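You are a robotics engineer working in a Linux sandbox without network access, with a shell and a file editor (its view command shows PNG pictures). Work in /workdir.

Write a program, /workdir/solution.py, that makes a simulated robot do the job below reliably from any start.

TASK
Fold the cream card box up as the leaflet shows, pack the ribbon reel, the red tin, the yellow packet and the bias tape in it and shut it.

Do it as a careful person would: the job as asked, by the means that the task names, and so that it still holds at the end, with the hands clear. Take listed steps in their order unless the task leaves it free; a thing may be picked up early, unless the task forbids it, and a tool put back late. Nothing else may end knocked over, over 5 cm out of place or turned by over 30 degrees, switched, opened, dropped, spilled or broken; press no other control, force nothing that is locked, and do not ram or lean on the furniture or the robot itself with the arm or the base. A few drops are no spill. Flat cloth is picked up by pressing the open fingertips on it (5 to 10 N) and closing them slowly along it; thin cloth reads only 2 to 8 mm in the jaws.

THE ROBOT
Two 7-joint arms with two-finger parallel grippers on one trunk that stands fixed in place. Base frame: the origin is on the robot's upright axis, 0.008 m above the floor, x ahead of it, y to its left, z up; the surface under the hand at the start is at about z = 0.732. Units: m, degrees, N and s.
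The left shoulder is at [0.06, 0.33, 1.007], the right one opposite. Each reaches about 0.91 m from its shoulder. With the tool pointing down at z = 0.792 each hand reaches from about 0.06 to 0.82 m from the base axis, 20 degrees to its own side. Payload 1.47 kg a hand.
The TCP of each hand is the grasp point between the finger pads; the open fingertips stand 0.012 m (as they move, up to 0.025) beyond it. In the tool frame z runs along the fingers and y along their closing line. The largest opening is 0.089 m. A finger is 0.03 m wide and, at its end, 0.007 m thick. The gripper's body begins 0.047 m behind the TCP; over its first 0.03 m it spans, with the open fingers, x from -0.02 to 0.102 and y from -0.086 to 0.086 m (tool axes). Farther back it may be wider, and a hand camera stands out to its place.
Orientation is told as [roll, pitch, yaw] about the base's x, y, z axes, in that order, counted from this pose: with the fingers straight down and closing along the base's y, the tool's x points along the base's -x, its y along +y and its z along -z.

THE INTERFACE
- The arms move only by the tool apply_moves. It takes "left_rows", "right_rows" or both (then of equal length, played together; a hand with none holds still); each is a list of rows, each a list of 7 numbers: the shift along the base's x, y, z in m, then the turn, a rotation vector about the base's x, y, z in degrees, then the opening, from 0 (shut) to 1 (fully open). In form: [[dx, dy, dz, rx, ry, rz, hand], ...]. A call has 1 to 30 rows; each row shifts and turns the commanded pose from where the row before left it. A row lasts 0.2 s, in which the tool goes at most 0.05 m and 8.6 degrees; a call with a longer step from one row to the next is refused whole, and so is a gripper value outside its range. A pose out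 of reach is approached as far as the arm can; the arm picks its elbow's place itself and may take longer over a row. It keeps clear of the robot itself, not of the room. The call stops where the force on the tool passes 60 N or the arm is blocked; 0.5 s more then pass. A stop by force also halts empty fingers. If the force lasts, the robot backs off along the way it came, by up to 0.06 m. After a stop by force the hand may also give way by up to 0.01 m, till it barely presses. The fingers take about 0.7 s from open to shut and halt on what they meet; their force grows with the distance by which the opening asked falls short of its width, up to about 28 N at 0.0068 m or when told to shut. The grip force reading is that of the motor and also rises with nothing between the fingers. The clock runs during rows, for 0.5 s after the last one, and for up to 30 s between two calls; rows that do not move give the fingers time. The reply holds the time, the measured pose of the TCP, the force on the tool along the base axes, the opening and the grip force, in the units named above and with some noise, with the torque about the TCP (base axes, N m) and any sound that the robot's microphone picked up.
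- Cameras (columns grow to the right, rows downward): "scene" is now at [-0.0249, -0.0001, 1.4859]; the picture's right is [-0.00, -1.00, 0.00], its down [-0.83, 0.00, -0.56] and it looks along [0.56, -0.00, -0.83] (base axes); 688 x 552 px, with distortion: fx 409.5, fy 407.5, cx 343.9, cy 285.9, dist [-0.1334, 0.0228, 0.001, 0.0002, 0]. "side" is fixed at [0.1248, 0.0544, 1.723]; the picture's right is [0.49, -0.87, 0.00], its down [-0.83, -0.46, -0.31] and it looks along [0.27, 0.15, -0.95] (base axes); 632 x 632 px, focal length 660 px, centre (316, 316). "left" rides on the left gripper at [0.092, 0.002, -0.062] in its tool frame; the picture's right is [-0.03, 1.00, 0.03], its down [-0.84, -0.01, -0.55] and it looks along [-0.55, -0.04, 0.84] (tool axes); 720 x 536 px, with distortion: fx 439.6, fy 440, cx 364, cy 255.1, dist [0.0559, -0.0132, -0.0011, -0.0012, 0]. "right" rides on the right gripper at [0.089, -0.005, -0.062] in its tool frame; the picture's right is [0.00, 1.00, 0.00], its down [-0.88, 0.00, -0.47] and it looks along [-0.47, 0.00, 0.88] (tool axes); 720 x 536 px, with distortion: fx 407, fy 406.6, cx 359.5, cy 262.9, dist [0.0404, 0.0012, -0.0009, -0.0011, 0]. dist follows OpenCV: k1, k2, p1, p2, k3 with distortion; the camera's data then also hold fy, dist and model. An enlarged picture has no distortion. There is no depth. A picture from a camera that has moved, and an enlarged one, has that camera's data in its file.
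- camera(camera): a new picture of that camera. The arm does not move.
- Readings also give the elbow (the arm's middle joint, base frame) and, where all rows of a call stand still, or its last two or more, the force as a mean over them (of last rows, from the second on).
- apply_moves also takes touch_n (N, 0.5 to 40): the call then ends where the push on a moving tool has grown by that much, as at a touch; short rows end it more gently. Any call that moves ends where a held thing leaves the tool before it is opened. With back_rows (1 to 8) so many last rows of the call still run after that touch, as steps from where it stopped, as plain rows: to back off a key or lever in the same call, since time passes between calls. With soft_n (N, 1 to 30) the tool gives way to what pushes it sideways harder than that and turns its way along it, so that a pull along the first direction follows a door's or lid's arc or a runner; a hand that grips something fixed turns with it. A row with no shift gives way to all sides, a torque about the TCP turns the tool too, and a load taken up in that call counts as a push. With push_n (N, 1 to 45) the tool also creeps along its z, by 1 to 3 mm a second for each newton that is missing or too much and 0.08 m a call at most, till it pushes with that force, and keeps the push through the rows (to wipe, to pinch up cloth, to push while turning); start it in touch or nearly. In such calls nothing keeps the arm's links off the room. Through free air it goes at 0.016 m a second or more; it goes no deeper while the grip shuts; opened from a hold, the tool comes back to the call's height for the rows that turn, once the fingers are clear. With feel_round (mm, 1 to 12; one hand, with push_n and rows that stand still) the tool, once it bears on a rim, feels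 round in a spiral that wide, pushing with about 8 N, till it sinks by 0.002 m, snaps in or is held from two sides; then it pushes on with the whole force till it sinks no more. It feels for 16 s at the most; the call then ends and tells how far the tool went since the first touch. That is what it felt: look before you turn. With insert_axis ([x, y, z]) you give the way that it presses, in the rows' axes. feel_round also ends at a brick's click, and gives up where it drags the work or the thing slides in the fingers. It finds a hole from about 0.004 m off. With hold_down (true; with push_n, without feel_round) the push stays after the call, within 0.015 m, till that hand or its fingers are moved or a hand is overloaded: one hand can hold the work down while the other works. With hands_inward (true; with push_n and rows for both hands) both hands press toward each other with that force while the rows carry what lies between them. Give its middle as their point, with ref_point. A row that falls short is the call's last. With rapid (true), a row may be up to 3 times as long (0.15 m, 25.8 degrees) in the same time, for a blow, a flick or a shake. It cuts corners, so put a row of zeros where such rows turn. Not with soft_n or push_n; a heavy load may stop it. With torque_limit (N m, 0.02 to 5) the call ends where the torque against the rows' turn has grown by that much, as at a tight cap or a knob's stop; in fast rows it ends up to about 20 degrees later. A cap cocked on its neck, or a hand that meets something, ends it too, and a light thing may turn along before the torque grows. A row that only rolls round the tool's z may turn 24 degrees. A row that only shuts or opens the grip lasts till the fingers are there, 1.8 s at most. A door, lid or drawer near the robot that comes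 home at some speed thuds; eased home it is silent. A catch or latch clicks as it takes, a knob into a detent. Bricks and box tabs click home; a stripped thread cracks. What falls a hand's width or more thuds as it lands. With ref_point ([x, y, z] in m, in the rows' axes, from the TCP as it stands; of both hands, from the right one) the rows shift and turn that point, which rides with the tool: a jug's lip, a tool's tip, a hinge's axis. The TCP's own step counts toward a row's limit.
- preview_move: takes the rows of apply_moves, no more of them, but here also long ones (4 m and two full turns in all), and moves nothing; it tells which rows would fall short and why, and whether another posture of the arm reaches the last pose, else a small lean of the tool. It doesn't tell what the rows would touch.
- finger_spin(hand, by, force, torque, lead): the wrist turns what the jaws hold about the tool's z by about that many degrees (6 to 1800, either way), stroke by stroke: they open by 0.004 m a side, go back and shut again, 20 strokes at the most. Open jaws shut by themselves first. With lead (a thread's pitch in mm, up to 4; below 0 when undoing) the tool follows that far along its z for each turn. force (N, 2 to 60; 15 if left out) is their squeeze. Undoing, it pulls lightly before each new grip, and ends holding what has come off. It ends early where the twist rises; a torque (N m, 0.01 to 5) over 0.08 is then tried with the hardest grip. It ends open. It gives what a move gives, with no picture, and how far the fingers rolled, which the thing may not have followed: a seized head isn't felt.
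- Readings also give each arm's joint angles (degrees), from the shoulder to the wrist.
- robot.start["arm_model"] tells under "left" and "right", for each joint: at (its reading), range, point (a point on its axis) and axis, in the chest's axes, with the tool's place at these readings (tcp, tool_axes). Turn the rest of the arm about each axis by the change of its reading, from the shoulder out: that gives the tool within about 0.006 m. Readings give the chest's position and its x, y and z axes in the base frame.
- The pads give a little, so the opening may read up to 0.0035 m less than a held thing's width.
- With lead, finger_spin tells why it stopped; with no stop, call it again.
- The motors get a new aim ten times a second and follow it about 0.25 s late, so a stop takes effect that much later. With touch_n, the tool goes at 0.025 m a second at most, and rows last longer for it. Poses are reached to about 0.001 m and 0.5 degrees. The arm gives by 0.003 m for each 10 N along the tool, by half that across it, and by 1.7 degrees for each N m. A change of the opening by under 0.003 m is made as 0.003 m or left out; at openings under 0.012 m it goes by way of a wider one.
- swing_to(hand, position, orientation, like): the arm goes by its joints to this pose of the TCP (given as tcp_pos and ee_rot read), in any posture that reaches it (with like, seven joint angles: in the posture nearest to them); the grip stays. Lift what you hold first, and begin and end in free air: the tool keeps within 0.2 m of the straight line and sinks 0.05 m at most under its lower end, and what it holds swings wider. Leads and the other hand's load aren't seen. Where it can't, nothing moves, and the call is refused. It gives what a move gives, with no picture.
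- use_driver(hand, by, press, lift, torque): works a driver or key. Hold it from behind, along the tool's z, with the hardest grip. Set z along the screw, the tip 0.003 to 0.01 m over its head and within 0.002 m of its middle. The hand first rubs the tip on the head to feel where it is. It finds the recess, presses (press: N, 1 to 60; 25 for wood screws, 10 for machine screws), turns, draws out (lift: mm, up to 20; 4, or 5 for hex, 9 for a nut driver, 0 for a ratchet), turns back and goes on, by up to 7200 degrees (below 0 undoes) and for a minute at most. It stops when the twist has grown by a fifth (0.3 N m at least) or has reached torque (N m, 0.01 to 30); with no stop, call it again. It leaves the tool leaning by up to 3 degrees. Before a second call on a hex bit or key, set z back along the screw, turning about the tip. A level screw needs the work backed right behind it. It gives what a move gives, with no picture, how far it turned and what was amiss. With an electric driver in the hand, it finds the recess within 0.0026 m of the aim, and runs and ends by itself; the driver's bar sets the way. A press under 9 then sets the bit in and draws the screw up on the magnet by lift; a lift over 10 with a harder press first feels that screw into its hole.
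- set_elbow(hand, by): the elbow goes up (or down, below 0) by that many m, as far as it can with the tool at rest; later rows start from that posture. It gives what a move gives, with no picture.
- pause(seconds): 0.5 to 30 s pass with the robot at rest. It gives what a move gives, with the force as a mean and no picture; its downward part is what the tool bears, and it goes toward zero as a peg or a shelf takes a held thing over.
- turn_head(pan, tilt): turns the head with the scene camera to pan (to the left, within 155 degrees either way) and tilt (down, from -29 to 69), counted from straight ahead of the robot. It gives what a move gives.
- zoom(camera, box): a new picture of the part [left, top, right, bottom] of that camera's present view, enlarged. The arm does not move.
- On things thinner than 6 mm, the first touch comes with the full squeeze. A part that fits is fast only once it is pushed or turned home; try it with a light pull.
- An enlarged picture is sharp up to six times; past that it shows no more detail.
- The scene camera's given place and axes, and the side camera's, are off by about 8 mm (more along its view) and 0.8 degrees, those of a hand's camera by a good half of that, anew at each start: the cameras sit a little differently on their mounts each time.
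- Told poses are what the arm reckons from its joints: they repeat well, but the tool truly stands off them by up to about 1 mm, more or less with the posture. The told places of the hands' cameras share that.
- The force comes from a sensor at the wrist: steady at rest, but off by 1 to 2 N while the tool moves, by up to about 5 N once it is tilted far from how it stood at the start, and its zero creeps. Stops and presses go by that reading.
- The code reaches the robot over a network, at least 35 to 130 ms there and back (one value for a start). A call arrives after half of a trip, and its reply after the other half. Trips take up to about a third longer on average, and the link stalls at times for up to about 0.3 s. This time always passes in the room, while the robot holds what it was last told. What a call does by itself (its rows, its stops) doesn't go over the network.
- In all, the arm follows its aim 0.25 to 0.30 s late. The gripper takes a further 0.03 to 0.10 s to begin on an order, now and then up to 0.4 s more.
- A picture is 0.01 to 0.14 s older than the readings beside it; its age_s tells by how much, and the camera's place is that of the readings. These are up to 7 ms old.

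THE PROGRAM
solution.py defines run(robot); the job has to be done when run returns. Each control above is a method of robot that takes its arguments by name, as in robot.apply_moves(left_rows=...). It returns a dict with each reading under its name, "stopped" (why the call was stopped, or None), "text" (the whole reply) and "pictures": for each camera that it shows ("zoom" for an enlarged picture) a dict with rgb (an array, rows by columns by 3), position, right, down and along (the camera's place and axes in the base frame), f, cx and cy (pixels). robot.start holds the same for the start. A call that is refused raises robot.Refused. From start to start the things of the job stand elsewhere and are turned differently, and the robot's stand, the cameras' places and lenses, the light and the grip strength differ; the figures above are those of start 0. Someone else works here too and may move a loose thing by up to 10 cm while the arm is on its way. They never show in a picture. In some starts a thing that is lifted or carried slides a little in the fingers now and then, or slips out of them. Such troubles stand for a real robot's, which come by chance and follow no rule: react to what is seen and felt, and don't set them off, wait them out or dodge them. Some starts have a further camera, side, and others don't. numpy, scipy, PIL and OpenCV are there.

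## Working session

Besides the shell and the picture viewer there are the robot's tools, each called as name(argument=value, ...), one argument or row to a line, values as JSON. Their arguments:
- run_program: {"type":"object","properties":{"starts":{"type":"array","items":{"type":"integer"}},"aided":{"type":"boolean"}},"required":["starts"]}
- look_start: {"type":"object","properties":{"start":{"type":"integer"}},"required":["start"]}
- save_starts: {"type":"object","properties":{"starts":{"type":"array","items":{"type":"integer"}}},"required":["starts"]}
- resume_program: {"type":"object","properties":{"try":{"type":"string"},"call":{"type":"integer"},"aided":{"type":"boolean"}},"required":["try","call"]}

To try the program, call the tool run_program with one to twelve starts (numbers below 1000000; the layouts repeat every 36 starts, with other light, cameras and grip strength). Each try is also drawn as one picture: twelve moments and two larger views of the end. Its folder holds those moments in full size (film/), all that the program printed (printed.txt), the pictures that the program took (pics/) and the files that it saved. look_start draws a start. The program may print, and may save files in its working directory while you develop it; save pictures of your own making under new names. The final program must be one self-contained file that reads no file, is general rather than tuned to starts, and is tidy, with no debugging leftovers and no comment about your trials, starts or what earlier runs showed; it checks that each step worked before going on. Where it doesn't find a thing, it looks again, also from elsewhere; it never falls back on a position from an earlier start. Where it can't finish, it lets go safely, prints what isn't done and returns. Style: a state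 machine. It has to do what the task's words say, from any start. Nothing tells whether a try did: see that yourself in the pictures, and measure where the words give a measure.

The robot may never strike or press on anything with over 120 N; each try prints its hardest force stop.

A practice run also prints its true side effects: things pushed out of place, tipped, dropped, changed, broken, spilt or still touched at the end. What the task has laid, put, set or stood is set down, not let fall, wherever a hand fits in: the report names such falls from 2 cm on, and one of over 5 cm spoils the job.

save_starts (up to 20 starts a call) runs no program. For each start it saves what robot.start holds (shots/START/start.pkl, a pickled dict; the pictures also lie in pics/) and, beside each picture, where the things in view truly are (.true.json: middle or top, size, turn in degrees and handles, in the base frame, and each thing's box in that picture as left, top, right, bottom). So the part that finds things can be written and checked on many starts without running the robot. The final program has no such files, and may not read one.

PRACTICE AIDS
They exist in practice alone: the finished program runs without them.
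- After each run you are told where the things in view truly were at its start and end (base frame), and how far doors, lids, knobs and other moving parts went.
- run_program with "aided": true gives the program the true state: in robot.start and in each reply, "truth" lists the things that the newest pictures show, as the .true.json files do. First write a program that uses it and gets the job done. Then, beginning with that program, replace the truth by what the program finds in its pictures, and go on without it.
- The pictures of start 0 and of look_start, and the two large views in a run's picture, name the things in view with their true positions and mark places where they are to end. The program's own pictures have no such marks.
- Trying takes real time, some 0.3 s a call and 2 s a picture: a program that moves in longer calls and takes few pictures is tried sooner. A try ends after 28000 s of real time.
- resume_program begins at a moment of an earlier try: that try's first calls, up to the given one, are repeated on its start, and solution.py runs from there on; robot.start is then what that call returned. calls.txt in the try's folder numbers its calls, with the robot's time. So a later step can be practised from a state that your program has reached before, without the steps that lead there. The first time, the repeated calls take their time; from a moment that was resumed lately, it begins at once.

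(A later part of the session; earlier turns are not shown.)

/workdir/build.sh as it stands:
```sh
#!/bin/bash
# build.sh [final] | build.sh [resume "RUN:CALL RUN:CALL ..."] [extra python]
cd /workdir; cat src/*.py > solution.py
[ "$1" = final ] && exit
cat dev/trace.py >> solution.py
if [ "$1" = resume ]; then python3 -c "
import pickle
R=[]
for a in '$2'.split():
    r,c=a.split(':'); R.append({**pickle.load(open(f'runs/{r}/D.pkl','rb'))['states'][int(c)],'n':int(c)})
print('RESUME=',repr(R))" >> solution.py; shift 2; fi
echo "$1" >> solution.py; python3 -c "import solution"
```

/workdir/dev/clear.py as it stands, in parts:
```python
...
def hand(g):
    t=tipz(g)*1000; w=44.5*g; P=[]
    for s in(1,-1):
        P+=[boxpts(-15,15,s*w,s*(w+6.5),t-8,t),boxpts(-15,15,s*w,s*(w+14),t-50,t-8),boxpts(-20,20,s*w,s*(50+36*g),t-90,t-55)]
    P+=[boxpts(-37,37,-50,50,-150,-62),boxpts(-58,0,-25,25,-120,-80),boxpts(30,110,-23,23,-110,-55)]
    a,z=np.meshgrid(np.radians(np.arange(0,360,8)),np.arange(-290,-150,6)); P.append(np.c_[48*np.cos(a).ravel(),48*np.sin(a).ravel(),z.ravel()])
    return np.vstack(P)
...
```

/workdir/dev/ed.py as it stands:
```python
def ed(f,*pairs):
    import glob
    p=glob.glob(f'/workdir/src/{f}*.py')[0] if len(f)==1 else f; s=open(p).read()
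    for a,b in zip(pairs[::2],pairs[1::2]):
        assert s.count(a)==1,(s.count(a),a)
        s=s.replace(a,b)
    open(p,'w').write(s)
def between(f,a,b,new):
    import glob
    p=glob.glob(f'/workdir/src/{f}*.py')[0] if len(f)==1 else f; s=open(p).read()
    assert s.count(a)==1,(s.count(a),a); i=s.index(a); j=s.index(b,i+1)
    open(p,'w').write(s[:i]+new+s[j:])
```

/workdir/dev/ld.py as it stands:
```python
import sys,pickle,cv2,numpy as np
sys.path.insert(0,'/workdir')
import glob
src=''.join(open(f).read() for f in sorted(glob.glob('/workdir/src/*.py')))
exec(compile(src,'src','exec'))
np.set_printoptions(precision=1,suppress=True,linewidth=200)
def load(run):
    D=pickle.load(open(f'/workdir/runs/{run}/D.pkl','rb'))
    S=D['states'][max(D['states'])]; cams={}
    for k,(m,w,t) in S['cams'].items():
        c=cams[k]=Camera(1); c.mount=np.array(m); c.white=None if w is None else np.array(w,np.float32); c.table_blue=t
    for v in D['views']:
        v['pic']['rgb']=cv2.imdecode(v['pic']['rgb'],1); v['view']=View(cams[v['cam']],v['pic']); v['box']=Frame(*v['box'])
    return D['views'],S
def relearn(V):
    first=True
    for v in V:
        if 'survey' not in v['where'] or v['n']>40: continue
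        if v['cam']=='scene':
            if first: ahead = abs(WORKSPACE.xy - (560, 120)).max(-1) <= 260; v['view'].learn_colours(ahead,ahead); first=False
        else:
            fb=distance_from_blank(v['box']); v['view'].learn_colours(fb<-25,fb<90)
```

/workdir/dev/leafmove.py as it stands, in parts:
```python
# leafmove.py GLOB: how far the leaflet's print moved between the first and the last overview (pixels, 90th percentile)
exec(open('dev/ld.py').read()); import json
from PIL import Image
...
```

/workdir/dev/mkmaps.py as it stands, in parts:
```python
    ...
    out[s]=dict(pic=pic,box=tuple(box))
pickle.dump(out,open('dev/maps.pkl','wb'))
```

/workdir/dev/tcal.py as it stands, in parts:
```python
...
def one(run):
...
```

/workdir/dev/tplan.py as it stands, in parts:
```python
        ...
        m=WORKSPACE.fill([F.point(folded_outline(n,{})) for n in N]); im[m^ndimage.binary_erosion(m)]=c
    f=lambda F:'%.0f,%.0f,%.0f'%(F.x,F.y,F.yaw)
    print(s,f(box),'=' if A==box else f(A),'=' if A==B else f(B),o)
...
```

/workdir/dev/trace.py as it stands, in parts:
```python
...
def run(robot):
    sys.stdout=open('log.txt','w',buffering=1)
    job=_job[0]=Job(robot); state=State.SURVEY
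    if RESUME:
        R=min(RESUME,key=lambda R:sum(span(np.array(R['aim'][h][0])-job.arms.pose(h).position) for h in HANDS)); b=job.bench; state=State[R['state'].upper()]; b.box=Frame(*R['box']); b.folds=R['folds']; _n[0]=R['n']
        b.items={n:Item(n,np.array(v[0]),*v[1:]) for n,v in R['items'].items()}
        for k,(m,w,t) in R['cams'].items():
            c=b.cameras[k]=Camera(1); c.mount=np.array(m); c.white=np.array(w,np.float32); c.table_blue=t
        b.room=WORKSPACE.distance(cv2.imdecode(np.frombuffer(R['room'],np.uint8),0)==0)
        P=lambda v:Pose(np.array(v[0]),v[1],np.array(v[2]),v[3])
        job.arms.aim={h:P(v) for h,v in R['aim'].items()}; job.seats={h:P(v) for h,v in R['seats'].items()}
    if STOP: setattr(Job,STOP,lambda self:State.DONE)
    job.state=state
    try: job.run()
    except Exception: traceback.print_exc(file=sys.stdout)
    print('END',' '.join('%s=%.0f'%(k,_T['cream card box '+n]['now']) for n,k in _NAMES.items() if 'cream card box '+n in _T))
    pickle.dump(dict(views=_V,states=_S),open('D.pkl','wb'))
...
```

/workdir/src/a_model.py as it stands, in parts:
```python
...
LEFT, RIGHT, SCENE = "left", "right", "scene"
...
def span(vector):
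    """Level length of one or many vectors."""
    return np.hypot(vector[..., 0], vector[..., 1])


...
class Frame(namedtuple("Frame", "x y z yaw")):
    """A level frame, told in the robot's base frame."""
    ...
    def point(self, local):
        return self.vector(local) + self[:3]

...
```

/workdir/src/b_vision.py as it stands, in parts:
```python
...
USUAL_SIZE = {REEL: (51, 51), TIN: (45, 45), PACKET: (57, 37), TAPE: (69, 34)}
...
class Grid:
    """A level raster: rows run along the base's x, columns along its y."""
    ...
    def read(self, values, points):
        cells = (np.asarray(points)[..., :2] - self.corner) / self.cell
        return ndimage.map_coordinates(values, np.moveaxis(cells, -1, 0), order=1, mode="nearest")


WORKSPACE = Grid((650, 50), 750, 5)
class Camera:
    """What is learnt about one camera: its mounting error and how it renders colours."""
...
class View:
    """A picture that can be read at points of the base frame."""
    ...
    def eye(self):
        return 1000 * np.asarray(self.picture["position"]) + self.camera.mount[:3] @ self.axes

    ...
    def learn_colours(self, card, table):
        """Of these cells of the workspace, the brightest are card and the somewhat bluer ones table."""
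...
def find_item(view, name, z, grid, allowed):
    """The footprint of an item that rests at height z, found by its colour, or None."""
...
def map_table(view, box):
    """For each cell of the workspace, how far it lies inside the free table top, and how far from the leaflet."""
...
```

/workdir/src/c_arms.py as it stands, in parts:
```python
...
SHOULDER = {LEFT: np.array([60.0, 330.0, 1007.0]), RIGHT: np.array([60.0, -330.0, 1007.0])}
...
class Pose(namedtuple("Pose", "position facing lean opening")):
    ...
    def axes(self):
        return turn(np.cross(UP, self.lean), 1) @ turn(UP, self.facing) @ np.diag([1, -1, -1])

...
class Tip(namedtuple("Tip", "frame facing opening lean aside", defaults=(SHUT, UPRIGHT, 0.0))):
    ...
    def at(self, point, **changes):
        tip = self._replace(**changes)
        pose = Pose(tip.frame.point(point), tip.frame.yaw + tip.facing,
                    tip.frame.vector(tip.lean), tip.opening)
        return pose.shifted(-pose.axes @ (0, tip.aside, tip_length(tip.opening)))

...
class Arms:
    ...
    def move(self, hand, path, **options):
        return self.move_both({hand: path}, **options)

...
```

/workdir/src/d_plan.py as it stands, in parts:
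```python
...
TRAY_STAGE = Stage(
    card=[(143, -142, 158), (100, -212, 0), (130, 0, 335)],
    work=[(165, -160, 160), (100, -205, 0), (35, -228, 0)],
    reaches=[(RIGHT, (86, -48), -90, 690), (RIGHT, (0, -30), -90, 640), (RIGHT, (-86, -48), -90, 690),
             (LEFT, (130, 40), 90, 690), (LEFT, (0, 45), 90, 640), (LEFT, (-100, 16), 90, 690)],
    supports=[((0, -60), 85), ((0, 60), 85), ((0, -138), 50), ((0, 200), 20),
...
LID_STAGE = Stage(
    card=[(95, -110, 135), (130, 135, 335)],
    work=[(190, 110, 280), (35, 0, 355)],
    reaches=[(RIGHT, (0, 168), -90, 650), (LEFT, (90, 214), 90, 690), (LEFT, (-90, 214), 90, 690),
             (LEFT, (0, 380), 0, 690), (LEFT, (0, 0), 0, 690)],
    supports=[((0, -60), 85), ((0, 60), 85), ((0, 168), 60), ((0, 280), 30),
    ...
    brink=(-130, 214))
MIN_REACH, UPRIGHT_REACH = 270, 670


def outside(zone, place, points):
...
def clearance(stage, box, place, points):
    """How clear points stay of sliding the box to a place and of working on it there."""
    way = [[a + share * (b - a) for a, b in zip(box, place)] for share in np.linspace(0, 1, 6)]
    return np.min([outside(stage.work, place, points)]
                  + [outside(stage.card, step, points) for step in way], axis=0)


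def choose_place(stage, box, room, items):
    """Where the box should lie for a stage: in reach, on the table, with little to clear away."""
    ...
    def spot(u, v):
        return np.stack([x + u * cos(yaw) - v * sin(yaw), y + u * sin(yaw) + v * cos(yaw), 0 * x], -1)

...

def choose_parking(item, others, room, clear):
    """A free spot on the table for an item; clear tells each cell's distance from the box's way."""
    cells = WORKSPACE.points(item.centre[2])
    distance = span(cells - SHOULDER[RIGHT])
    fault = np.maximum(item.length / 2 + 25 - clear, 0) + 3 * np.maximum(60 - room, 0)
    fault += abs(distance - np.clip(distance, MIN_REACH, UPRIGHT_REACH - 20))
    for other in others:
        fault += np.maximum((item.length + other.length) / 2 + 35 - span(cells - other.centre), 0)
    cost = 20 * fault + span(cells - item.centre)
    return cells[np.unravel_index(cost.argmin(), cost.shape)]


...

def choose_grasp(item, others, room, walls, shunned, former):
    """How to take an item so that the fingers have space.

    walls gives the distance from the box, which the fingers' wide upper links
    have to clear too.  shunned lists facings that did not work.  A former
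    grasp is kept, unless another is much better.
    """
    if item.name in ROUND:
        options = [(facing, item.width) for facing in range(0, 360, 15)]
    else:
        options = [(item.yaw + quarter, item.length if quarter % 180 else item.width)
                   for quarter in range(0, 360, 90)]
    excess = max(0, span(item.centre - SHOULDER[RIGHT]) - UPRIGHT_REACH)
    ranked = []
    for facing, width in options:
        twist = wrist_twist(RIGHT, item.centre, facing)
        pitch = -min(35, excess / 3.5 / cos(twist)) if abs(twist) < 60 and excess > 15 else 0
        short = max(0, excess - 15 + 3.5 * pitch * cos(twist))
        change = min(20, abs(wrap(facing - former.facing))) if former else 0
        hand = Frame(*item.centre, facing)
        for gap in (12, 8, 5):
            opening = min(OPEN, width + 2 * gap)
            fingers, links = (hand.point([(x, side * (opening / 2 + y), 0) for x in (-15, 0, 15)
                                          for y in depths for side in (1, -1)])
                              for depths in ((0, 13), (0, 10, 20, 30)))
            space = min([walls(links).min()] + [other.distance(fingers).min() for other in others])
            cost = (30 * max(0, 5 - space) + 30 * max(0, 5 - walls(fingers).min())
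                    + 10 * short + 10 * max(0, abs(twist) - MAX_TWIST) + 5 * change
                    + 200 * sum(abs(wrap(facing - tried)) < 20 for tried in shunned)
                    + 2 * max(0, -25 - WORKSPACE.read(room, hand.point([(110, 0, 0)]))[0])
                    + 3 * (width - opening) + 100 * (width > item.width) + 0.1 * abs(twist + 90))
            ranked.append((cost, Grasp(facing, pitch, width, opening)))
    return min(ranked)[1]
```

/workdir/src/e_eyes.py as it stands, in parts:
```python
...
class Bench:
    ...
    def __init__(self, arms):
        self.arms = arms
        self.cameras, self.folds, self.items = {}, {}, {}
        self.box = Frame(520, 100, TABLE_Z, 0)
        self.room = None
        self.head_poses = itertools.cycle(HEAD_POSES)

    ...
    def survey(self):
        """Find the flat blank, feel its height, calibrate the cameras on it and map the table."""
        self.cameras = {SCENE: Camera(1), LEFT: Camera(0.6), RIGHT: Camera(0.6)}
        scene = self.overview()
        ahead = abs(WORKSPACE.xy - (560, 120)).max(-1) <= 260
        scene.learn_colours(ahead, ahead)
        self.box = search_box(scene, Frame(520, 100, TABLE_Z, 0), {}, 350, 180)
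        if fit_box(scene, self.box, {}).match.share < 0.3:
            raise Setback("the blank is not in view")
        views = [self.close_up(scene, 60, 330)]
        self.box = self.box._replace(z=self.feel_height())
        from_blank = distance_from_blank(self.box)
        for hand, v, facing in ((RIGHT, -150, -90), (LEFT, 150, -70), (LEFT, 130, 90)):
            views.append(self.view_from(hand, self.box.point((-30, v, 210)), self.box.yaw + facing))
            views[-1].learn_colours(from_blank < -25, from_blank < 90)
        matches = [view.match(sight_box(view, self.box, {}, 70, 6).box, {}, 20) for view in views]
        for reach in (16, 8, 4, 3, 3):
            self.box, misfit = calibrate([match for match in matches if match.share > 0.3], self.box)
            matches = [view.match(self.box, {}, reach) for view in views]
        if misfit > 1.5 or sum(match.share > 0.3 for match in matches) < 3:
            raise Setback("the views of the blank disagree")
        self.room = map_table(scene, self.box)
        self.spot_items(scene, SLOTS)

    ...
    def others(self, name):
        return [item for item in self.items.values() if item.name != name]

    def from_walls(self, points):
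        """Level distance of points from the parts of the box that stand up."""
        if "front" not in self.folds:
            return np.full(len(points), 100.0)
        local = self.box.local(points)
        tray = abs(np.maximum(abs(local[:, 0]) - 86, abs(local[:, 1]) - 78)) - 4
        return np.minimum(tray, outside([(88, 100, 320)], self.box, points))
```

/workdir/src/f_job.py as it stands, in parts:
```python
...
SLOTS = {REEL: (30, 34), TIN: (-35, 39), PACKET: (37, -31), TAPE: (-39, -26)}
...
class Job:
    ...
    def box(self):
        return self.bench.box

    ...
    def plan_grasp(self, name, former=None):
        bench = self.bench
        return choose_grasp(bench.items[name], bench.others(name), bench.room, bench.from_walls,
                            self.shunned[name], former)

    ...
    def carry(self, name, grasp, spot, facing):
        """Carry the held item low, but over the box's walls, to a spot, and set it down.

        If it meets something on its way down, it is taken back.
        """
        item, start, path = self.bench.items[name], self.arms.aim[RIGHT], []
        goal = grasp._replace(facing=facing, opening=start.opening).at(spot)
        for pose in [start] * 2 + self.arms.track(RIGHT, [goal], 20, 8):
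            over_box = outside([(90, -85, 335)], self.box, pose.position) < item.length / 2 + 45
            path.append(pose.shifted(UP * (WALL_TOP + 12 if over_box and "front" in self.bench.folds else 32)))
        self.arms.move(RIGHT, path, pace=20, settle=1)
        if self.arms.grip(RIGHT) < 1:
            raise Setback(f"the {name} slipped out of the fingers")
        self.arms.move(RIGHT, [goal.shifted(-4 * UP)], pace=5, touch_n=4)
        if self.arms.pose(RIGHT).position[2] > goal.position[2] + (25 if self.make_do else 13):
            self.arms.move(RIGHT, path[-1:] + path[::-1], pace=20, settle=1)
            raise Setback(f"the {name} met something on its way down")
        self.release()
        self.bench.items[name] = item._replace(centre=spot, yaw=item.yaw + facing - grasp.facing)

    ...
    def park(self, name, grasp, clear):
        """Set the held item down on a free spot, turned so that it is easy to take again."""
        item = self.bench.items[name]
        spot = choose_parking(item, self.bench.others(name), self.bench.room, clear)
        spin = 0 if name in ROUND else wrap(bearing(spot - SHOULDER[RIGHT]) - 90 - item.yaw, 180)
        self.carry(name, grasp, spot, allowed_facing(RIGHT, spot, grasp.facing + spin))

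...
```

View /workdir/m.png

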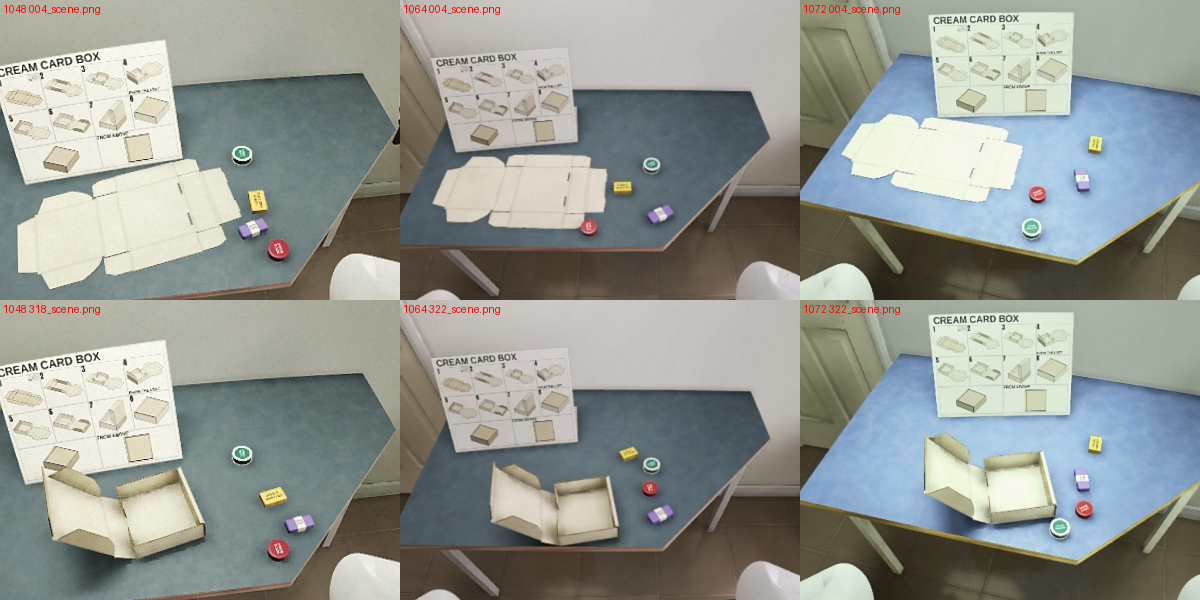

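```bash
cd /workdir && python3 - <<'E'
exec(open('/workdir/dev/ed.py').read())
ed('d','''MIN_REACH, UPRIGHT_REACH = 270, 670
''','''MIN_REACH, UPRIGHT_REACH = 270, 670
HAND_RADIUS = 120
''',
'''def choose_parking(item, others, room, clear):
    """A free spot on the table for an item; clear tells each cell's distance from the box's way."""''',
'''def choose_parking(item, others, room, clear, from_obstacles):
    """A free spot on the table for an item.

    clear tells each cell's distance from the box's way, from_obstacles that from what the hand could meet.
    """''',
'''    fault += abs(distance - np.clip(distance, MIN_REACH, UPRIGHT_REACH - 20))
''','''    fault += abs(distance - np.clip(distance, MIN_REACH, UPRIGHT_REACH - 20))
    fault += np.maximum(HAND_RADIUS - from_obstacles, 0)
''')
ed('e','''        self.room = None
''','''        self.room = self.from_obstacles = None
''','''        self.room = map_table(scene, self.box)''','''        self.room, self.from_obstacles = map_table(scene, self.box)''',
'''    def from_walls(self, points):''','''    def note_obstacle(self, spot):
        """Keep later parking spots half a hand's radius off this one."""
        around = span(WORKSPACE.xy - spot[:2]) + HAND_RADIUS / 2
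        self.from_obstacles = np.minimum(self.from_obstacles, around)

    def from_walls(self, points):''')
ed('f','''            self.arms.move(RIGHT, path[-1:] + path[::-1], pace=20, settle=1)
''','''            self.bench.note_obstacle(spot)
            self.arms.move(RIGHT, path[-1:] + path[::-1], pace=20, settle=1)
''')
E
cat > dev/tpark.py <<'E'
exec(open('dev/ld.py').read())
M=pickle.load(open('dev/maps.pkl','rb')); tiles=[]
for s,m in M.items():
    v=View(Camera(1),m['pic']); ahead=abs(WORKSPACE.xy-(560,120)).max(-1)<=260; v.learn_colours(ahead,ahead); box=Frame(*m['box'])
    room,leaf=map_table(v,box); g=Grid((550,0),500,2); ok=WORKSPACE.read(room,g.xy)>-5
    I={n:find_item(v,n,box.z,g,ok)._replace(length=USUAL_SIZE[n][0],width=USUAL_SIZE[n][1]) for n in SLOTS}
    A=choose_place(TRAY_STAGE,box,room,I.values()); B=choose_place(LID_STAGE,A,room,I.values())
    clear=np.minimum(clearance(TRAY_STAGE,box,A,WORKSPACE.xy),clearance(LID_STAGE,A,B,WORKSPACE.xy))
    res=[]
    for L in (leaf*0+999,leaf):
        items=dict(I); o=[]
        for mv,cl in (((TRAY_STAGE,box,A),clear),((LID_STAGE,A,B),clearance(LID_STAGE,A,B,WORKSPACE.xy))):
            for n in SLOTS:
                it=items[n]
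                if clearance(*mv,it.centre)<it.length/2+5:
                    oth=[i for i in items.values() if i.name!=n]
                    p=choose_parking(it,oth,room,cl,L); items[n]=it._replace(centre=p); R=lambda a:WORKSPACE.read(a,p[None])[0]
                    way=WORKSPACE.read(leaf,np.linspace(it.centre,p,20))
                    o.append('%s(%.0f,%.0f leaf%.0f way%.0f/%.0f room%.0f clr%.0f oth%.0f)'%(n.split()[1],*p[:2],R(leaf),way[0],way.min(),R(room),R(cl)-it.length/2,min(span(p-x.centre)-(x.length+it.length)/2 for x in oth)))
        res.append(o)
    if res[0]!=res[1]: print(s,'old',*res[0]); print('     new',*res[1])
    for n,it in I.items():
        d=WORKSPACE.read(leaf,it.centre[None])[0]
        if d<110:
            G=choose_grasp(it,[i for i in I.values() if i.name!=n],room,lambda p:p[:,0]*0+99,[],None); P=G.at(it.centre)
            pts=P.position+np.array([(0,78,-47),(0,-78,-47),(105,0,-50)])@P.axes.T
            sh=v.eye+(pts-v.eye)*((box.z-v.eye[2])/(pts[:,2]-v.eye[2]))[:,None]
            c=WORKSPACE.read(leaf,pts)
            if c.min()<15: print('  G',s,n,'d%.0f'%d,'facing %.0f pitch %.0f'%G[:2],'links/cam',c.round(),'h',(pts[:,2]-box.z).round())
E
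python3 dev/tpark.py
```

```text
1005 old reel(320,-5 leaf386 way271/271 room65 clr26 oth37) tin(315,-120 leaf346 way363/338 room60 clr92 oth37) tape(590,-220 leaf61 way70/59 room61 clr29 oth191)
     new reel(320,-5 leaf386 way271/271 room65 clr26 oth37) tin(315,-120 leaf346 way363/338 room60 clr92 oth37) tape(530,-225 leaf121 way70/70 room121 clr29 oth150)
1006 old reel(535,-100 leaf95 way119/95 room95 clr25 oth52)
     new reel(555,-190 leaf120 way119/105 room117 clr104 oth40)
1007 old tin(635,-175 leaf99 way141/99 room99 clr26 oth37) tape(350,-180 leaf367 way329/327 room71 clr47 oth35)
     new tin(490,-190 leaf234 way141/141 room207 clr25 oth35) tape(350,-180 leaf367 way329/327 room71 clr47 oth35)
  G 1009 ribbon reel d94 facing 315 pitch 0 links/cam [130.  58.   2.] h [73. 73. 76.]
  G 1013 yellow packet d95 facing 38 pitch 0 links/cam [142.  90.  12.] h [75. 75. 78.]
1014 old reel(235,-105 leaf323 way242/242 room70 clr25 oth51) packet(530,-170 leaf103 way122/98 room101 clr27 oth38)
     new reel(235,-105 leaf323 way242/242 room70 clr25 oth51) packet(525,-190 leaf123 way122/108 room122 clr43 oth35)
1022 old reel(345,-240 leaf310 way286/286 room96 clr33 oth35) tin(370,-320 leaf326 way352/325 room64 clr113 oth36) tape(590,-175 leaf64 way65/45 room60 clr30 oth98)
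     new reel(345,-240 leaf310 way286/286 room96 clr33 oth35) tin(370,-320 leaf326 way352/325 room64 clr113 oth36) tape(535,-200 leaf122 way65/65 room119 clr29 oth39)
  G 1022 bias tape d65 facing 259 pitch 0 links/cam [142. -16.  70.] h [75. 75. 78.]
1041 old reel(410,-155 leaf269 way272/255 room130 clr26 oth35) tin(340,-200 leaf335 way362/318 room60 clr104 oth35) packet(360,-75 leaf339 way300/300 room85 clr27 oth40) tape(615,-225 leaf62 way74/60 room62 clr26 oth157)
     new reel(410,-155 leaf269 way272/255 room130 clr26 oth35) tin(340,-200 leaf335 way362/318 room60 clr104 oth35) packet(360,-75 leaf339 way300/300 room85 clr27 oth40) tape(555,-230 leaf122 way74/74 room122 clr25 oth103)
1043 old tin(620,-170 leaf104 way145/104 room101 clr27 oth37) tape(325,-175 leaf386 way333/333 room60 clr72 oth37)
     new tin(480,-185 leaf237 way145/145 room209 clr29 oth36) tape(325,-175 leaf386 way333/333 room60 clr72 oth37)
  G 1049 yellow packet d94 facing 38 pitch 0 links/cam [138.  90.  12.] h [75. 75. 78.]
1050 old reel(280,-110 leaf310 way247/247 room93 clr28 oth38) packet(545,-110 leaf67 way124/67 room64 clr28 oth42)
     new reel(280,-110 leaf310 way247/247 room93 clr28 oth38) packet(560,-185 leaf122 way124/109 room120 clr99 oth37)
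1058 old reel(335,-240 leaf303 way280/280 room99 clr33 oth36) tin(360,-320 leaf321 way345/319 room64 clr114 oth36) tape(570,-175 leaf67 way58/44 room60 clr26 oth91)
     new reel(335,-240 leaf303 way280/280 room99 clr33 oth36) tin(360,-320 leaf321 way345/319 room64 clr114 oth36) tape(520,-200 leaf121 way58/58 room114 clr28 oth37)
  G 1058 bias tape d58 facing 261 pitch 0 links/cam [136. -21.  59.] h [75. 75. 78.]
1073 old tin(300,-30 leaf371 way338/338 room120 clr26 oth54) packet(630,-20 leaf71 way151/71 room67 clr25 oth99)
     new tin(300,-30 leaf371 way338/338 room120 clr26 oth54) packet(615,-105 leaf150 way151/142 room148 clr25 oth39)
1079 old tin(660,-135 leaf67 way146/67 room67 clr25 oth78) tape(340,-175 leaf386 way337/337 room62 clr58 oth36)
     new tin(500,-180 leaf232 way146/146 room218 clr26 oth37) tape(340,-175 leaf386 way337/337 room62 clr58 oth36)
  G 1081 ribbon reel d93 facing 315 pitch 0 links/cam [128.  58.  -4.] h [73. 73. 76.]
```

```bash
cd /workdir && cat > dev/tnear.py <<'E'
exec(open('dev/ld.py').read())
M=pickle.load(open('dev/maps.pkl','rb')); o=[]
for s,m in M.items():
    v=View(Camera(1),m['pic']); ahead=abs(WORKSPACE.xy-(560,120)).max(-1)<=260; v.learn_colours(ahead,ahead); box=Frame(*m['box'])
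    room,leaf=map_table(v,box); g=Grid((550,0),500,2); ok=WORKSPACE.read(room,g.xy)>-5
    I={n:find_item(v,n,box.z,g,ok)._replace(length=USUAL_SIZE[n][0],width=USUAL_SIZE[n][1]) for n in SLOTS}
    A=choose_place(TRAY_STAGE,box,room,I.values()); p=A.point((-138,133,0)); q=A.point((-138,-133,0))
    o.append((round(span(p-SHOULDER[LEFT])),round(span(q-SHOULDER[RIGHT])),s,s%36,'%.0f,%.0f,%.0f'%(A.x,A.y,A.yaw),'%.0f,%.0f'%tuple(p[:2]),'stay' if A==box else ''))
for x in sorted(o)[:22]: print(*x)
print(sorted(x[1] for x in o)[:8])
pickle.dump(o,open('/tmp/near_%s.pkl'%sys.argv[1],'wb'))
E
python3 dev/tnear.py old; grep -l "could not get" runs/*/printed.txt runs/*/log.txt 2>/dev/null | tail; for f in $(grep -l "could not get" runs/1[2-3]*/log.txt); do echo $f; grep -B6 -A14 "could not get" $f | cut -c1-260; grep choose_place $f; done | head -70
```

```text
166 369 1014 6 360,140,5 211,260 
173 338 1009 1 350,110,5 201,230 
175 365 1081 1 360,130,0 222,263 
183 419 1052 8 390,180,5 241,300 
189 383 1053 9 389,141,9 232,252 stay
192 432 1047 3 400,190,5 251,310 
194 409 1017 9 403,163,9 245,273 stay
198 386 1006 34 399,138,14 234,234 stay
201 446 1016 8 410,200,5 261,320 
201 455 1083 3 410,210,5 261,330 
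202 437 1050 6 400,190,0 262,323 
203 345 1045 1 380,100,5 231,220 
211 460 1008 0 420,210,5 271,330 
211 460 1044 0 420,210,5 271,330 
211 468 1001 29 420,220,5 271,340 
211 468 1073 29 420,220,5 271,340 
212 416 1042 34 422,158,12 260,260 stay
219 404 1078 34 424,141,13 259,238 stay
221 473 1013 5 430,220,5 281,340 
221 473 1049 5 430,220,5 281,340 
221 473 1080 0 430,220,5 281,340 
225 440 1027 19 434,178,6 283,296 stay
[305, 312, 325, 329, 338, 345, 346, 347]
runs/121_start1045/printed.txt
runs/138_start1081/printed.txt
runs/058_start16/log.txt
runs/108_start217/log.txt
```

```bash
cd /workdir && python3 - <<'E'
exec(open('/workdir/dev/ed.py').read())
ed('f','''        item = self.bench.items[name]
        spot = choose_parking(item, self.bench.others(name), self.bench.room, clear)
''','''        bench, item = self.bench, self.bench.items[name]
        spot = choose_parking(item, bench.others(name), bench.room, clear, bench.from_obstacles)
''','''        return choose_grasp(bench.items[name], bench.others(name), bench.room, bench.from_walls,
                            self.shunned[name], former)''','''        return choose_grasp(bench.items[name], bench.others(name), bench.room, bench.from_obstacles,
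                            bench.from_walls, self.shunned[name], former)''')
ed('d','''def choose_grasp(item, others, room, walls, shunned, former):
    """How to take an item so that the fingers have space.
''','''def choose_grasp(item, others, room, from_obstacles, walls, shunned, former):
    """How to take an item so that the fingers and the hand's body have space.
''','''        hand = Frame(*item.centre, facing)
''','''        hand = Frame(*item.centre, facing)
        body = WORKSPACE.read(from_obstacles, hand.point([(105, 0, 0), (0, 80, 0), (0, -80, 0)])).min()
''','''            cost = (30 * max(0, 5 - space) + 30 * max(0, 5 - walls(fingers).min())
''','''            cost = (30 * max(0, 5 - space) + 30 * max(0, 5 - walls(fingers).min()) + 10 * max(0, -25 - body)
''')
ed('/workdir/dev/tpark.py','room,lambda p','room,leaf,lambda p')
ed('/workdir/dev/trace.py',"        P=lambda v:Pose","        b.from_obstacles=b.room*0+999\n        P=lambda v:Pose")
E
python3 dev/tpark.py | grep " G "; ./build.sh "
_spy('choose_parking',_f)
_spy('choose_grasp',_f)
STOP='sides'
_mt=map_table
def map_table(v,b):
    r,l=_mt(v,b); return r,l*0+999
"
```

```text
  G 1009 ribbon reel d94 facing 315 pitch 0 links/cam [130.  58.   2.] h [73. 73. 76.]
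  G 1013 yellow packet d95 facing 38 pitch 0 links/cam [142.  90.  12.] h [75. 75. 78.]
  G 1022 bias tape d65 facing 259 pitch 0 links/cam [142. -16.  70.] h [75. 75. 78.]
  G 1049 yellow packet d94 facing 38 pitch 0 links/cam [138.  90.  12.] h [75. 75. 78.]
  G 1058 bias tape d58 facing 261 pitch 0 links/cam [136. -21.  59.] h [75. 75. 78.]
  G 1081 ribbon reel d93 facing 315 pitch 0 links/cam [128.  58.  -4.] h [73. 73. 76.]
```

run_program(
  starts=[1079],
  aided=true,
)

```text
start 1079: the program ran to its end; ended at 178 s after 83 calls; force stops 0; side effects: none; picture: runs/140_start1079/film.png
truly, at the start (base frame, m): cream card box middle [0.605, 0.188, 0.75], turned -12.0 degrees; ribbon reel middle [0.367, -0.092, 0.758], turned -85.0 degrees; cream card box inside top [0.605, 0.19, 0.751], turned -12.0 degrees; red tin middle [0.554, -0.087, 0.757], turned 169.0 degrees; yellow packet middle [0.549, -0.228, 0.757], turned 15.0 degrees; bias tape middle [0.388, 0.013, 0.757], turned -119.0 degrees; cream card box left side middle [0.494, 0.211, 0.75], turned to -0.0 degrees (shut 90.0, open 0.0); cream card box left front ear middle [0.473, 0.106, 0.75], turned to -0.0 degrees (shut 90.0, open 0.0); cream card box left back ear middle [0.515, 0.316, 0.75], turned to 0.0 degrees (shut 90.0, open 0.0); cream card box front wall middle [0.583, 0.082, 0.75], turned to -0.0 degrees (shut 90.0, open 0.0); cream card box wall top middle [0.577, 0.053, 0.75], turned to -0.0 degrees (shut 90.0, open 0.0); cream card box inner wall middle [0.571, 0.024, 0.75], turned to -0.0 degrees (shut 90.0, open 0.0); cream card box back wall middle [0.626, 0.294, 0.75], turned to -0.0 degrees (shut 90.0, open 0.0); cream card box left lid wing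 middle [0.547, 0.419, 0.75], turned to 0.0 degrees (shut 90.0, open 0.0); cream card box right side middle [0.716, 0.166, 0.75], turned to -0.0 degrees (shut 90.0, open 0.0); cream card box right front ear middle [0.694, 0.06, 0.75], turned to -0.0 degrees (shut 90.0, open 0.0)
truly, at the end (base frame, m): cream card box middle [0.54, 0.123, 0.75], turned -5.0 degrees; ribbon reel middle [0.367, -0.092, 0.758], turned -85.0 degrees; cream card box inside top [0.54, 0.124, 0.752], turned -5.0 degrees; red tin middle [0.466, -0.209, 0.757], turned 141.0 degrees; yellow packet middle [0.549, -0.228, 0.757], turned 15.0 degrees; bias tape middle [0.342, -0.19, 0.757], turned -64.0 degrees; cream card box left front ear middle [0.417, 0.026, 0.75], turned to 0.0 degrees (shut 90.0, open 0.0); cream card box inner wall middle [0.525, -0.044, 0.751], turned to 0.1 degrees (shut 90.0, open 0.0); cream card box wall top middle [0.527, -0.015, 0.751], turned to 0.2 degrees (shut 90.0, open 0.0); cream card box front wall middle [0.53, 0.015, 0.75], turned to 0.6 degrees (shut 90.0, open 0.0); cream card box left side middle [0.427, 0.133, 0.75], turned to 0.0 degrees (shut 90.0, open 0.0); cream card box back wall middle [0.55, 0.23, 0.75], turned to -0.0 degrees (shut 90.0, open 0.0); cream card box right front ear middle [0.642, 0.005, 0.75], turned to 0.0 degrees (shut 90.0, open 0.0); cream card box lid middle [0.559, 0.333, 0.75], turned to 0.0 degrees (shut 90.0, open 0.0); cream card box right back ear middle [0.662, 0.219, 0.75], turned to 0.0 degrees (shut 90.0, open 0.0); cream card box left back ear middle [0.437, 0.24, 0.75], turned to 0.7 degrees (shut 90.0, open 0.0)
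truly, parts that move: cream card box left side turns from 90 (shut) to 0 (open) degrees: -0 at the start, -0 to -0 on the way, 0 at the end; cream card box left front ear turns from 90 (shut) to 0 (open) degrees: -0 at the start, -0 to -0 on the way, 0 at the end; cream card box left back ear turns from 90 (shut) to 0 (open) degrees: 0 at the start, 0 to 0.7 on the way, 0.7 at the end; cream card box front wall turns from 90 (shut) to 0 (open) degrees: -0 at the start, -0 to 0.9 on the way, 0.6 at the end; cream card box wall top turns from 90 (shut) to 0 (open) degrees: -0 at the start, -0 to 0.2 on the way, 0.2 at the end; cream card box inner wall turns from 90 (shut) to 0 (open) degrees: -0 at the start, -0 to 0.1 on the way, 0.1 at the end; cream card box back wall turns from 90 (shut) to 0 (open) degrees: -0 at the start, -0 to -0 on the way, -0 at the end; cream card box left lid wing turns from 90 (shut) to 0 (open) degrees: 0 at the start, 0 to 0 on the way, 0 at the end
```

```bash
cd /workdir && grep "choose_parking\|Setback\|Traceback\|Error\|^==" runs/140_start1079/log.txt; ./build.sh final; python3 -c "import solution"; awk 'length>120' solution.py; python3 -m pyflakes solution.py 2>&1 | head; diff bak/final_v3.py solution.py
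```

```text
== survey call 0 t 0.0
== place_blank call 17 t 39.2
  # choose_parking 675,-170,749
Setback in laying the blank within reach: the move was stopped: stopped in row 12 (right hand): the held thing left the tool; the commanded pose is now the measured one.
== place_blank call 38 t 84.0
  # choose_parking 465,-210,749
  # choose_parking 340,-190,749
python3.13: No module named pyflakes
443c443
<     """For each cell of the workspace, how far it lies inside the free part of the table top."""
---
>     """For each cell of the workspace, how far it lies inside the free table top, and how far from the leaflet."""
458c458
<     return WORKSPACE.distance(~top | leaflet)
---
>     return WORKSPACE.distance(~top | leaflet), WORKSPACE.distance(ndimage.binary_opening(leaflet & top, iterations=3))
719a720
> HAND_RADIUS = 120
761,762c762,766
< def choose_parking(item, others, room, clear):
<     """A free spot on the table for an item; clear tells each cell's distance from the box's way."""
---
> def choose_parking(item, others, room, clear, from_obstacles):
>     """A free spot on the table for an item.
> 
>     clear tells each cell's distance from the box's way, from_obstacles that from what the hand could meet.
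>     """
766a771
>     fault += np.maximum(HAND_RADIUS - from_obstacles, 0)
780,781c785,786
< def choose_grasp(item, others, room, walls, shunned, former):
<     """How to take an item so that the fingers have space.
---
> def choose_grasp(item, others, room, from_obstacles, walls, shunned, former):
>     """How to take an item so that the fingers and the hand's body have space.
799a805
>         body = WORKSPACE.read(from_obstacles, hand.point([(105, 0, 0), (0, 80, 0), (0, -80, 0)])).min()
806c812
<             cost = (30 * max(0, 5 - space) + 30 * max(0, 5 - walls(fingers).min())
---
>             cost = (30 * max(0, 5 - space) + 30 * max(0, 5 - walls(fingers).min()) + 10 * max(0, -25 - body)
829c835
<         self.room = None
---
>         self.room = self.from_obstacles = None
881c887
<         self.room = map_table(scene, self.box)
---
>         self.room, self.from_obstacles = map_table(scene, self.box)
966a973,977
>     def note_obstacle(self, spot):
>         """Keep later parking spots half a hand's radius off this one."""
>         around = span(WORKSPACE.xy - spot[:2]) + HAND_RADIUS / 2
>         self.from_obstacles = np.minimum(self.from_obstacles, around)
> 
1499,1500c1510,1511
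<         return choose_grasp(bench.items[name], bench.others(name), bench.room, bench.from_walls,
<                             self.shunned[name], former)
---
>         return choose_grasp(bench.items[name], bench.others(name), bench.room, bench.from_obstacles,
>                             bench.from_walls, self.shunned[name], former)
1550a1562
>             self.bench.note_obstacle(spot)
1573,1574c1585,1586
<         item = self.bench.items[name]
<         spot = choose_parking(item, self.bench.others(name), self.bench.room, clear)
---
>         bench, item = self.bench, self.bench.items[name]
>         spot = choose_parking(item, bench.others(name), bench.room, clear, bench.from_obstacles)
```

```bash
cd /workdir && ./build.sh "
_spy('choose_parking',_f)
STOP='sides'
_mv=Arms.move; _k=[0]
def _move(self,hand,path,**o):
    if self.carrying and o.get('touch_n'):
        _k[0]+=1
        if _k[0]<=2: return True
    return _mv(self,hand,path,**o)
Arms.move=_move
"
```

```text
(no output)
```

run_program(
  starts=[1043],
  aided=true,
)

```text
start 1043: the program ran to its end; ended at 192 s after 103 calls; force stops 0; side effects: none; picture: runs/141_start1043/film.png
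truly, at the start (base frame, m): cream card box middle [0.605, 0.188, 0.75], turned -12.0 degrees; ribbon reel middle [0.367, -0.092, 0.758], turned -85.0 degrees; cream card box inside top [0.605, 0.19, 0.751], turned -12.0 degrees; red tin middle [0.554, -0.087, 0.757], turned 169.0 degrees; yellow packet middle [0.549, -0.228, 0.757], turned 15.0 degrees; bias tape middle [0.388, 0.013, 0.757], turned -119.0 degrees; cream card box left side middle [0.494, 0.211, 0.75], turned to -0.0 degrees (shut 90.0, open 0.0); cream card box left back ear middle [0.515, 0.316, 0.75], turned to 0.0 degrees (shut 90.0, open 0.0); cream card box left front ear middle [0.473, 0.106, 0.75], turned to -0.0 degrees (shut 90.0, open 0.0); cream card box inner wall middle [0.571, 0.024, 0.75], turned to -0.0 degrees (shut 90.0, open 0.0); cream card box back wall middle [0.626, 0.294, 0.75], turned to -0.0 degrees (shut 90.0, open 0.0); cream card box front wall middle [0.583, 0.082, 0.75], turned to -0.0 degrees (shut 90.0, open 0.0); cream card box left lid wing middle [0.547, 0.419, 0.75], turned to 0.0 degrees (shut 90.0, open 0.0); cream card box wall top middle [0.577, 0.053, 0.75], turned to -0.0 degrees (shut 90.0, open 0.0); cream card box lid middle [0.647, 0.395, 0.75], turned to -0.0 degrees (shut 90.0, open 0.0); cream card box right side middle [0.716, 0.166, 0.75], turned to -0.0 degrees (shut 90.0, open 0.0)
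truly, at the end (base frame, m): cream card box middle [0.539, 0.111, 0.75], turned 0.0 degrees; ribbon reel middle [0.367, -0.092, 0.758], turned -85.0 degrees; cream card box inside top [0.539, 0.113, 0.752], turned 0.0 degrees; red tin middle [0.641, -0.225, 0.757], turned 169.0 degrees; yellow packet middle [0.549, -0.228, 0.757], turned 15.0 degrees; bias tape middle [0.384, -0.195, 0.757], turned -67.0 degrees; cream card box left front ear middle [0.427, 0.003, 0.75], turned to 0.0 degrees (shut 90.0, open 0.0); cream card box inner wall middle [0.54, -0.056, 0.751], turned to 0.1 degrees (shut 90.0, open 0.0); cream card box wall top middle [0.54, -0.027, 0.751], turned to 0.2 degrees (shut 90.0, open 0.0); cream card box front wall middle [0.54, 0.003, 0.75], turned to 0.7 degrees (shut 90.0, open 0.0); cream card box left side middle [0.426, 0.111, 0.75], turned to -0.0 degrees (shut 90.0, open 0.0); cream card box back wall middle [0.538, 0.22, 0.75], turned to -0.0 degrees (shut 90.0, open 0.0); cream card box right front ear middle [0.653, 0.004, 0.75], turned to 0.0 degrees (shut 90.0, open 0.0); cream card box lid middle [0.538, 0.323, 0.75], turned to 0.0 degrees (shut 90.0, open 0.0); cream card box right back ear middle [0.651, 0.219, 0.75], turned to 0.1 degrees (shut 90.0, open 0.0); cream card box left back ear middle [0.425, 0.218, 0.75], turned to 0.1 degrees (shut 90.0, open 0.0)
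truly, parts that move: cream card box left side turns from 90 (shut) to 0 (open) degrees: -0 at the start, -0 to -0 on the way, -0 at the end; cream card box left back ear turns from 90 (shut) to 0 (open) degrees: 0 at the start, 0 to 0.5 on the way, 0.1 at the end; cream card box left front ear turns from 90 (shut) to 0 (open) degrees: -0 at the start, -0 to -0 on the way, 0 at the end; cream card box inner wall turns from 90 (shut) to 0 (open) degrees: -0 at the start, -0 to 0.1 on the way, 0.1 at the end; cream card box back wall turns from 90 (shut) to 0 (open) degrees: -0 at the start, -0 to 0.1 on the way, -0 at the end; cream card box front wall turns from 90 (shut) to 0 (open) degrees: -0 at the start, -0 to 1 on the way, 0.7 at the end; cream card box left lid wing turns from 90 (shut) to 0 (open) degrees: 0 at the start, 0 to 0 on the way, 0 at the end; cream card box wall top turns from 90 (shut) to 0 (open) degrees: -0 at the start, -0 to 0.2 on the way, 0.2 at the end
```

```bash
cd /workdir && grep "choose_parking\|Setback\|Traceback\|Error\|^==" runs/141_start1043/log.txt; ./build.sh final; python3 -c "import solution"; cp solution.py bak/final_v4.py; cp -r src bak/src142; md5sum solution.py
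```

```text
== survey call 0 t 0.0
== place_blank call 17 t 38.5
  # choose_parking 460,-210,749
Setback in laying the blank within reach: the red tin met something on its way down.
== place_blank call 38 t 73.2
  # choose_parking 555,-115,749
Setback in laying the blank within reach: the red tin met something on its way down.
== place_blank call 58 t 103.9
  # choose_parking 640,-225,749
  # choose_parking 385,-195,749
35482d41d3f027cb1d14433d0a4b9ddf  solution.py
```

run_program(
  starts=[1079],
)

```text
start 1079: the program ran to its end; ended at 810 s after 369 calls; force stops 0; side effects: none; picture: runs/142_start1079/film.png
truly, at the start (base frame, m): cream card box middle [0.605, 0.188, 0.75], turned -12.0 degrees; ribbon reel middle [0.367, -0.092, 0.758], turned -85.0 degrees; cream card box inside top [0.605, 0.19, 0.751], turned -12.0 degrees; red tin middle [0.554, -0.087, 0.757], turned 169.0 degrees; yellow packet middle [0.549, -0.228, 0.757], turned 15.0 degrees; bias tape middle [0.388, 0.013, 0.757], turned -119.0 degrees; cream card box left side middle [0.494, 0.211, 0.75], turned to -0.0 degrees (shut 90.0, open 0.0); cream card box left front ear middle [0.473, 0.106, 0.75], turned to -0.0 degrees (shut 90.0, open 0.0); cream card box left back ear middle [0.515, 0.316, 0.75], turned to 0.0 degrees (shut 90.0, open 0.0); cream card box front wall middle [0.583, 0.082, 0.75], turned to -0.0 degrees (shut 90.0, open 0.0); cream card box wall top middle [0.577, 0.053, 0.75], turned to -0.0 degrees (shut 90.0, open 0.0); cream card box inner wall middle [0.571, 0.024, 0.75], turned to -0.0 degrees (shut 90.0, open 0.0); cream card box back wall middle [0.626, 0.294, 0.75], turned to -0.0 degrees (shut 90.0, open 0.0); cream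 card box left lid wing middle [0.547, 0.419, 0.75], turned to 0.0 degrees (shut 90.0, open 0.0); cream card box right side middle [0.716, 0.166, 0.75], turned to -0.0 degrees (shut 90.0, open 0.0); cream card box right front ear middle [0.694, 0.06, 0.75], turned to -0.0 degrees (shut 90.0, open 0.0)
truly, at the end (base frame, m): cream card box middle [0.503, -0.02, 0.75], turned 5.0 degrees; ribbon reel middle [0.534, 0.013, 0.761], turned -154.0 degrees; cream card box inside top [0.503, -0.018, 0.751], turned 5.0 degrees; red tin middle [0.465, 0.015, 0.76], turned 144.0 degrees; yellow packet middle [0.543, -0.049, 0.76], turned -85.0 degrees; bias tape middle [0.466, -0.05, 0.76], turned -85.0 degrees
truly, parts that move: cream card box left side turns from 90 (shut) to 0 (open) degrees: -0 at the start, -0 to 150.1 on the way, 89.4 at the end; cream card box left front ear turns from 90 (shut) to 0 (open) degrees: -0 at the start, -41.6 to 171.4 on the way, 89.6 at the end; cream card box left back ear turns from 90 (shut) to 0 (open) degrees: 0 at the start, -41.6 to 172 on the way, 89.4 at the end; cream card box front wall turns from 90 (shut) to 0 (open) degrees: -0 at the start, -0 to 90.6 on the way, 89.5 at the end; cream card box wall top turns from 90 (shut) to 0 (open) degrees: -0 at the start, -0.1 to 88 on the way, 85.6 at the end; cream card box inner wall turns from 90 (shut) to 0 (open) degrees: -0 at the start, -0.1 to 118.4 on the way, 93.6 at the end; cream card box back wall turns from 90 (shut) to 0 (open) degrees: -0 at the start, -0.1 to 90.5 on the way, 87.1 at the end; cream card box left lid wing turns from 90 (shut) to 0 (open) degrees: 0 at the start, 0 to 154.4 on the way, 91.4 at the end
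The box is folded, packed and shut.
```

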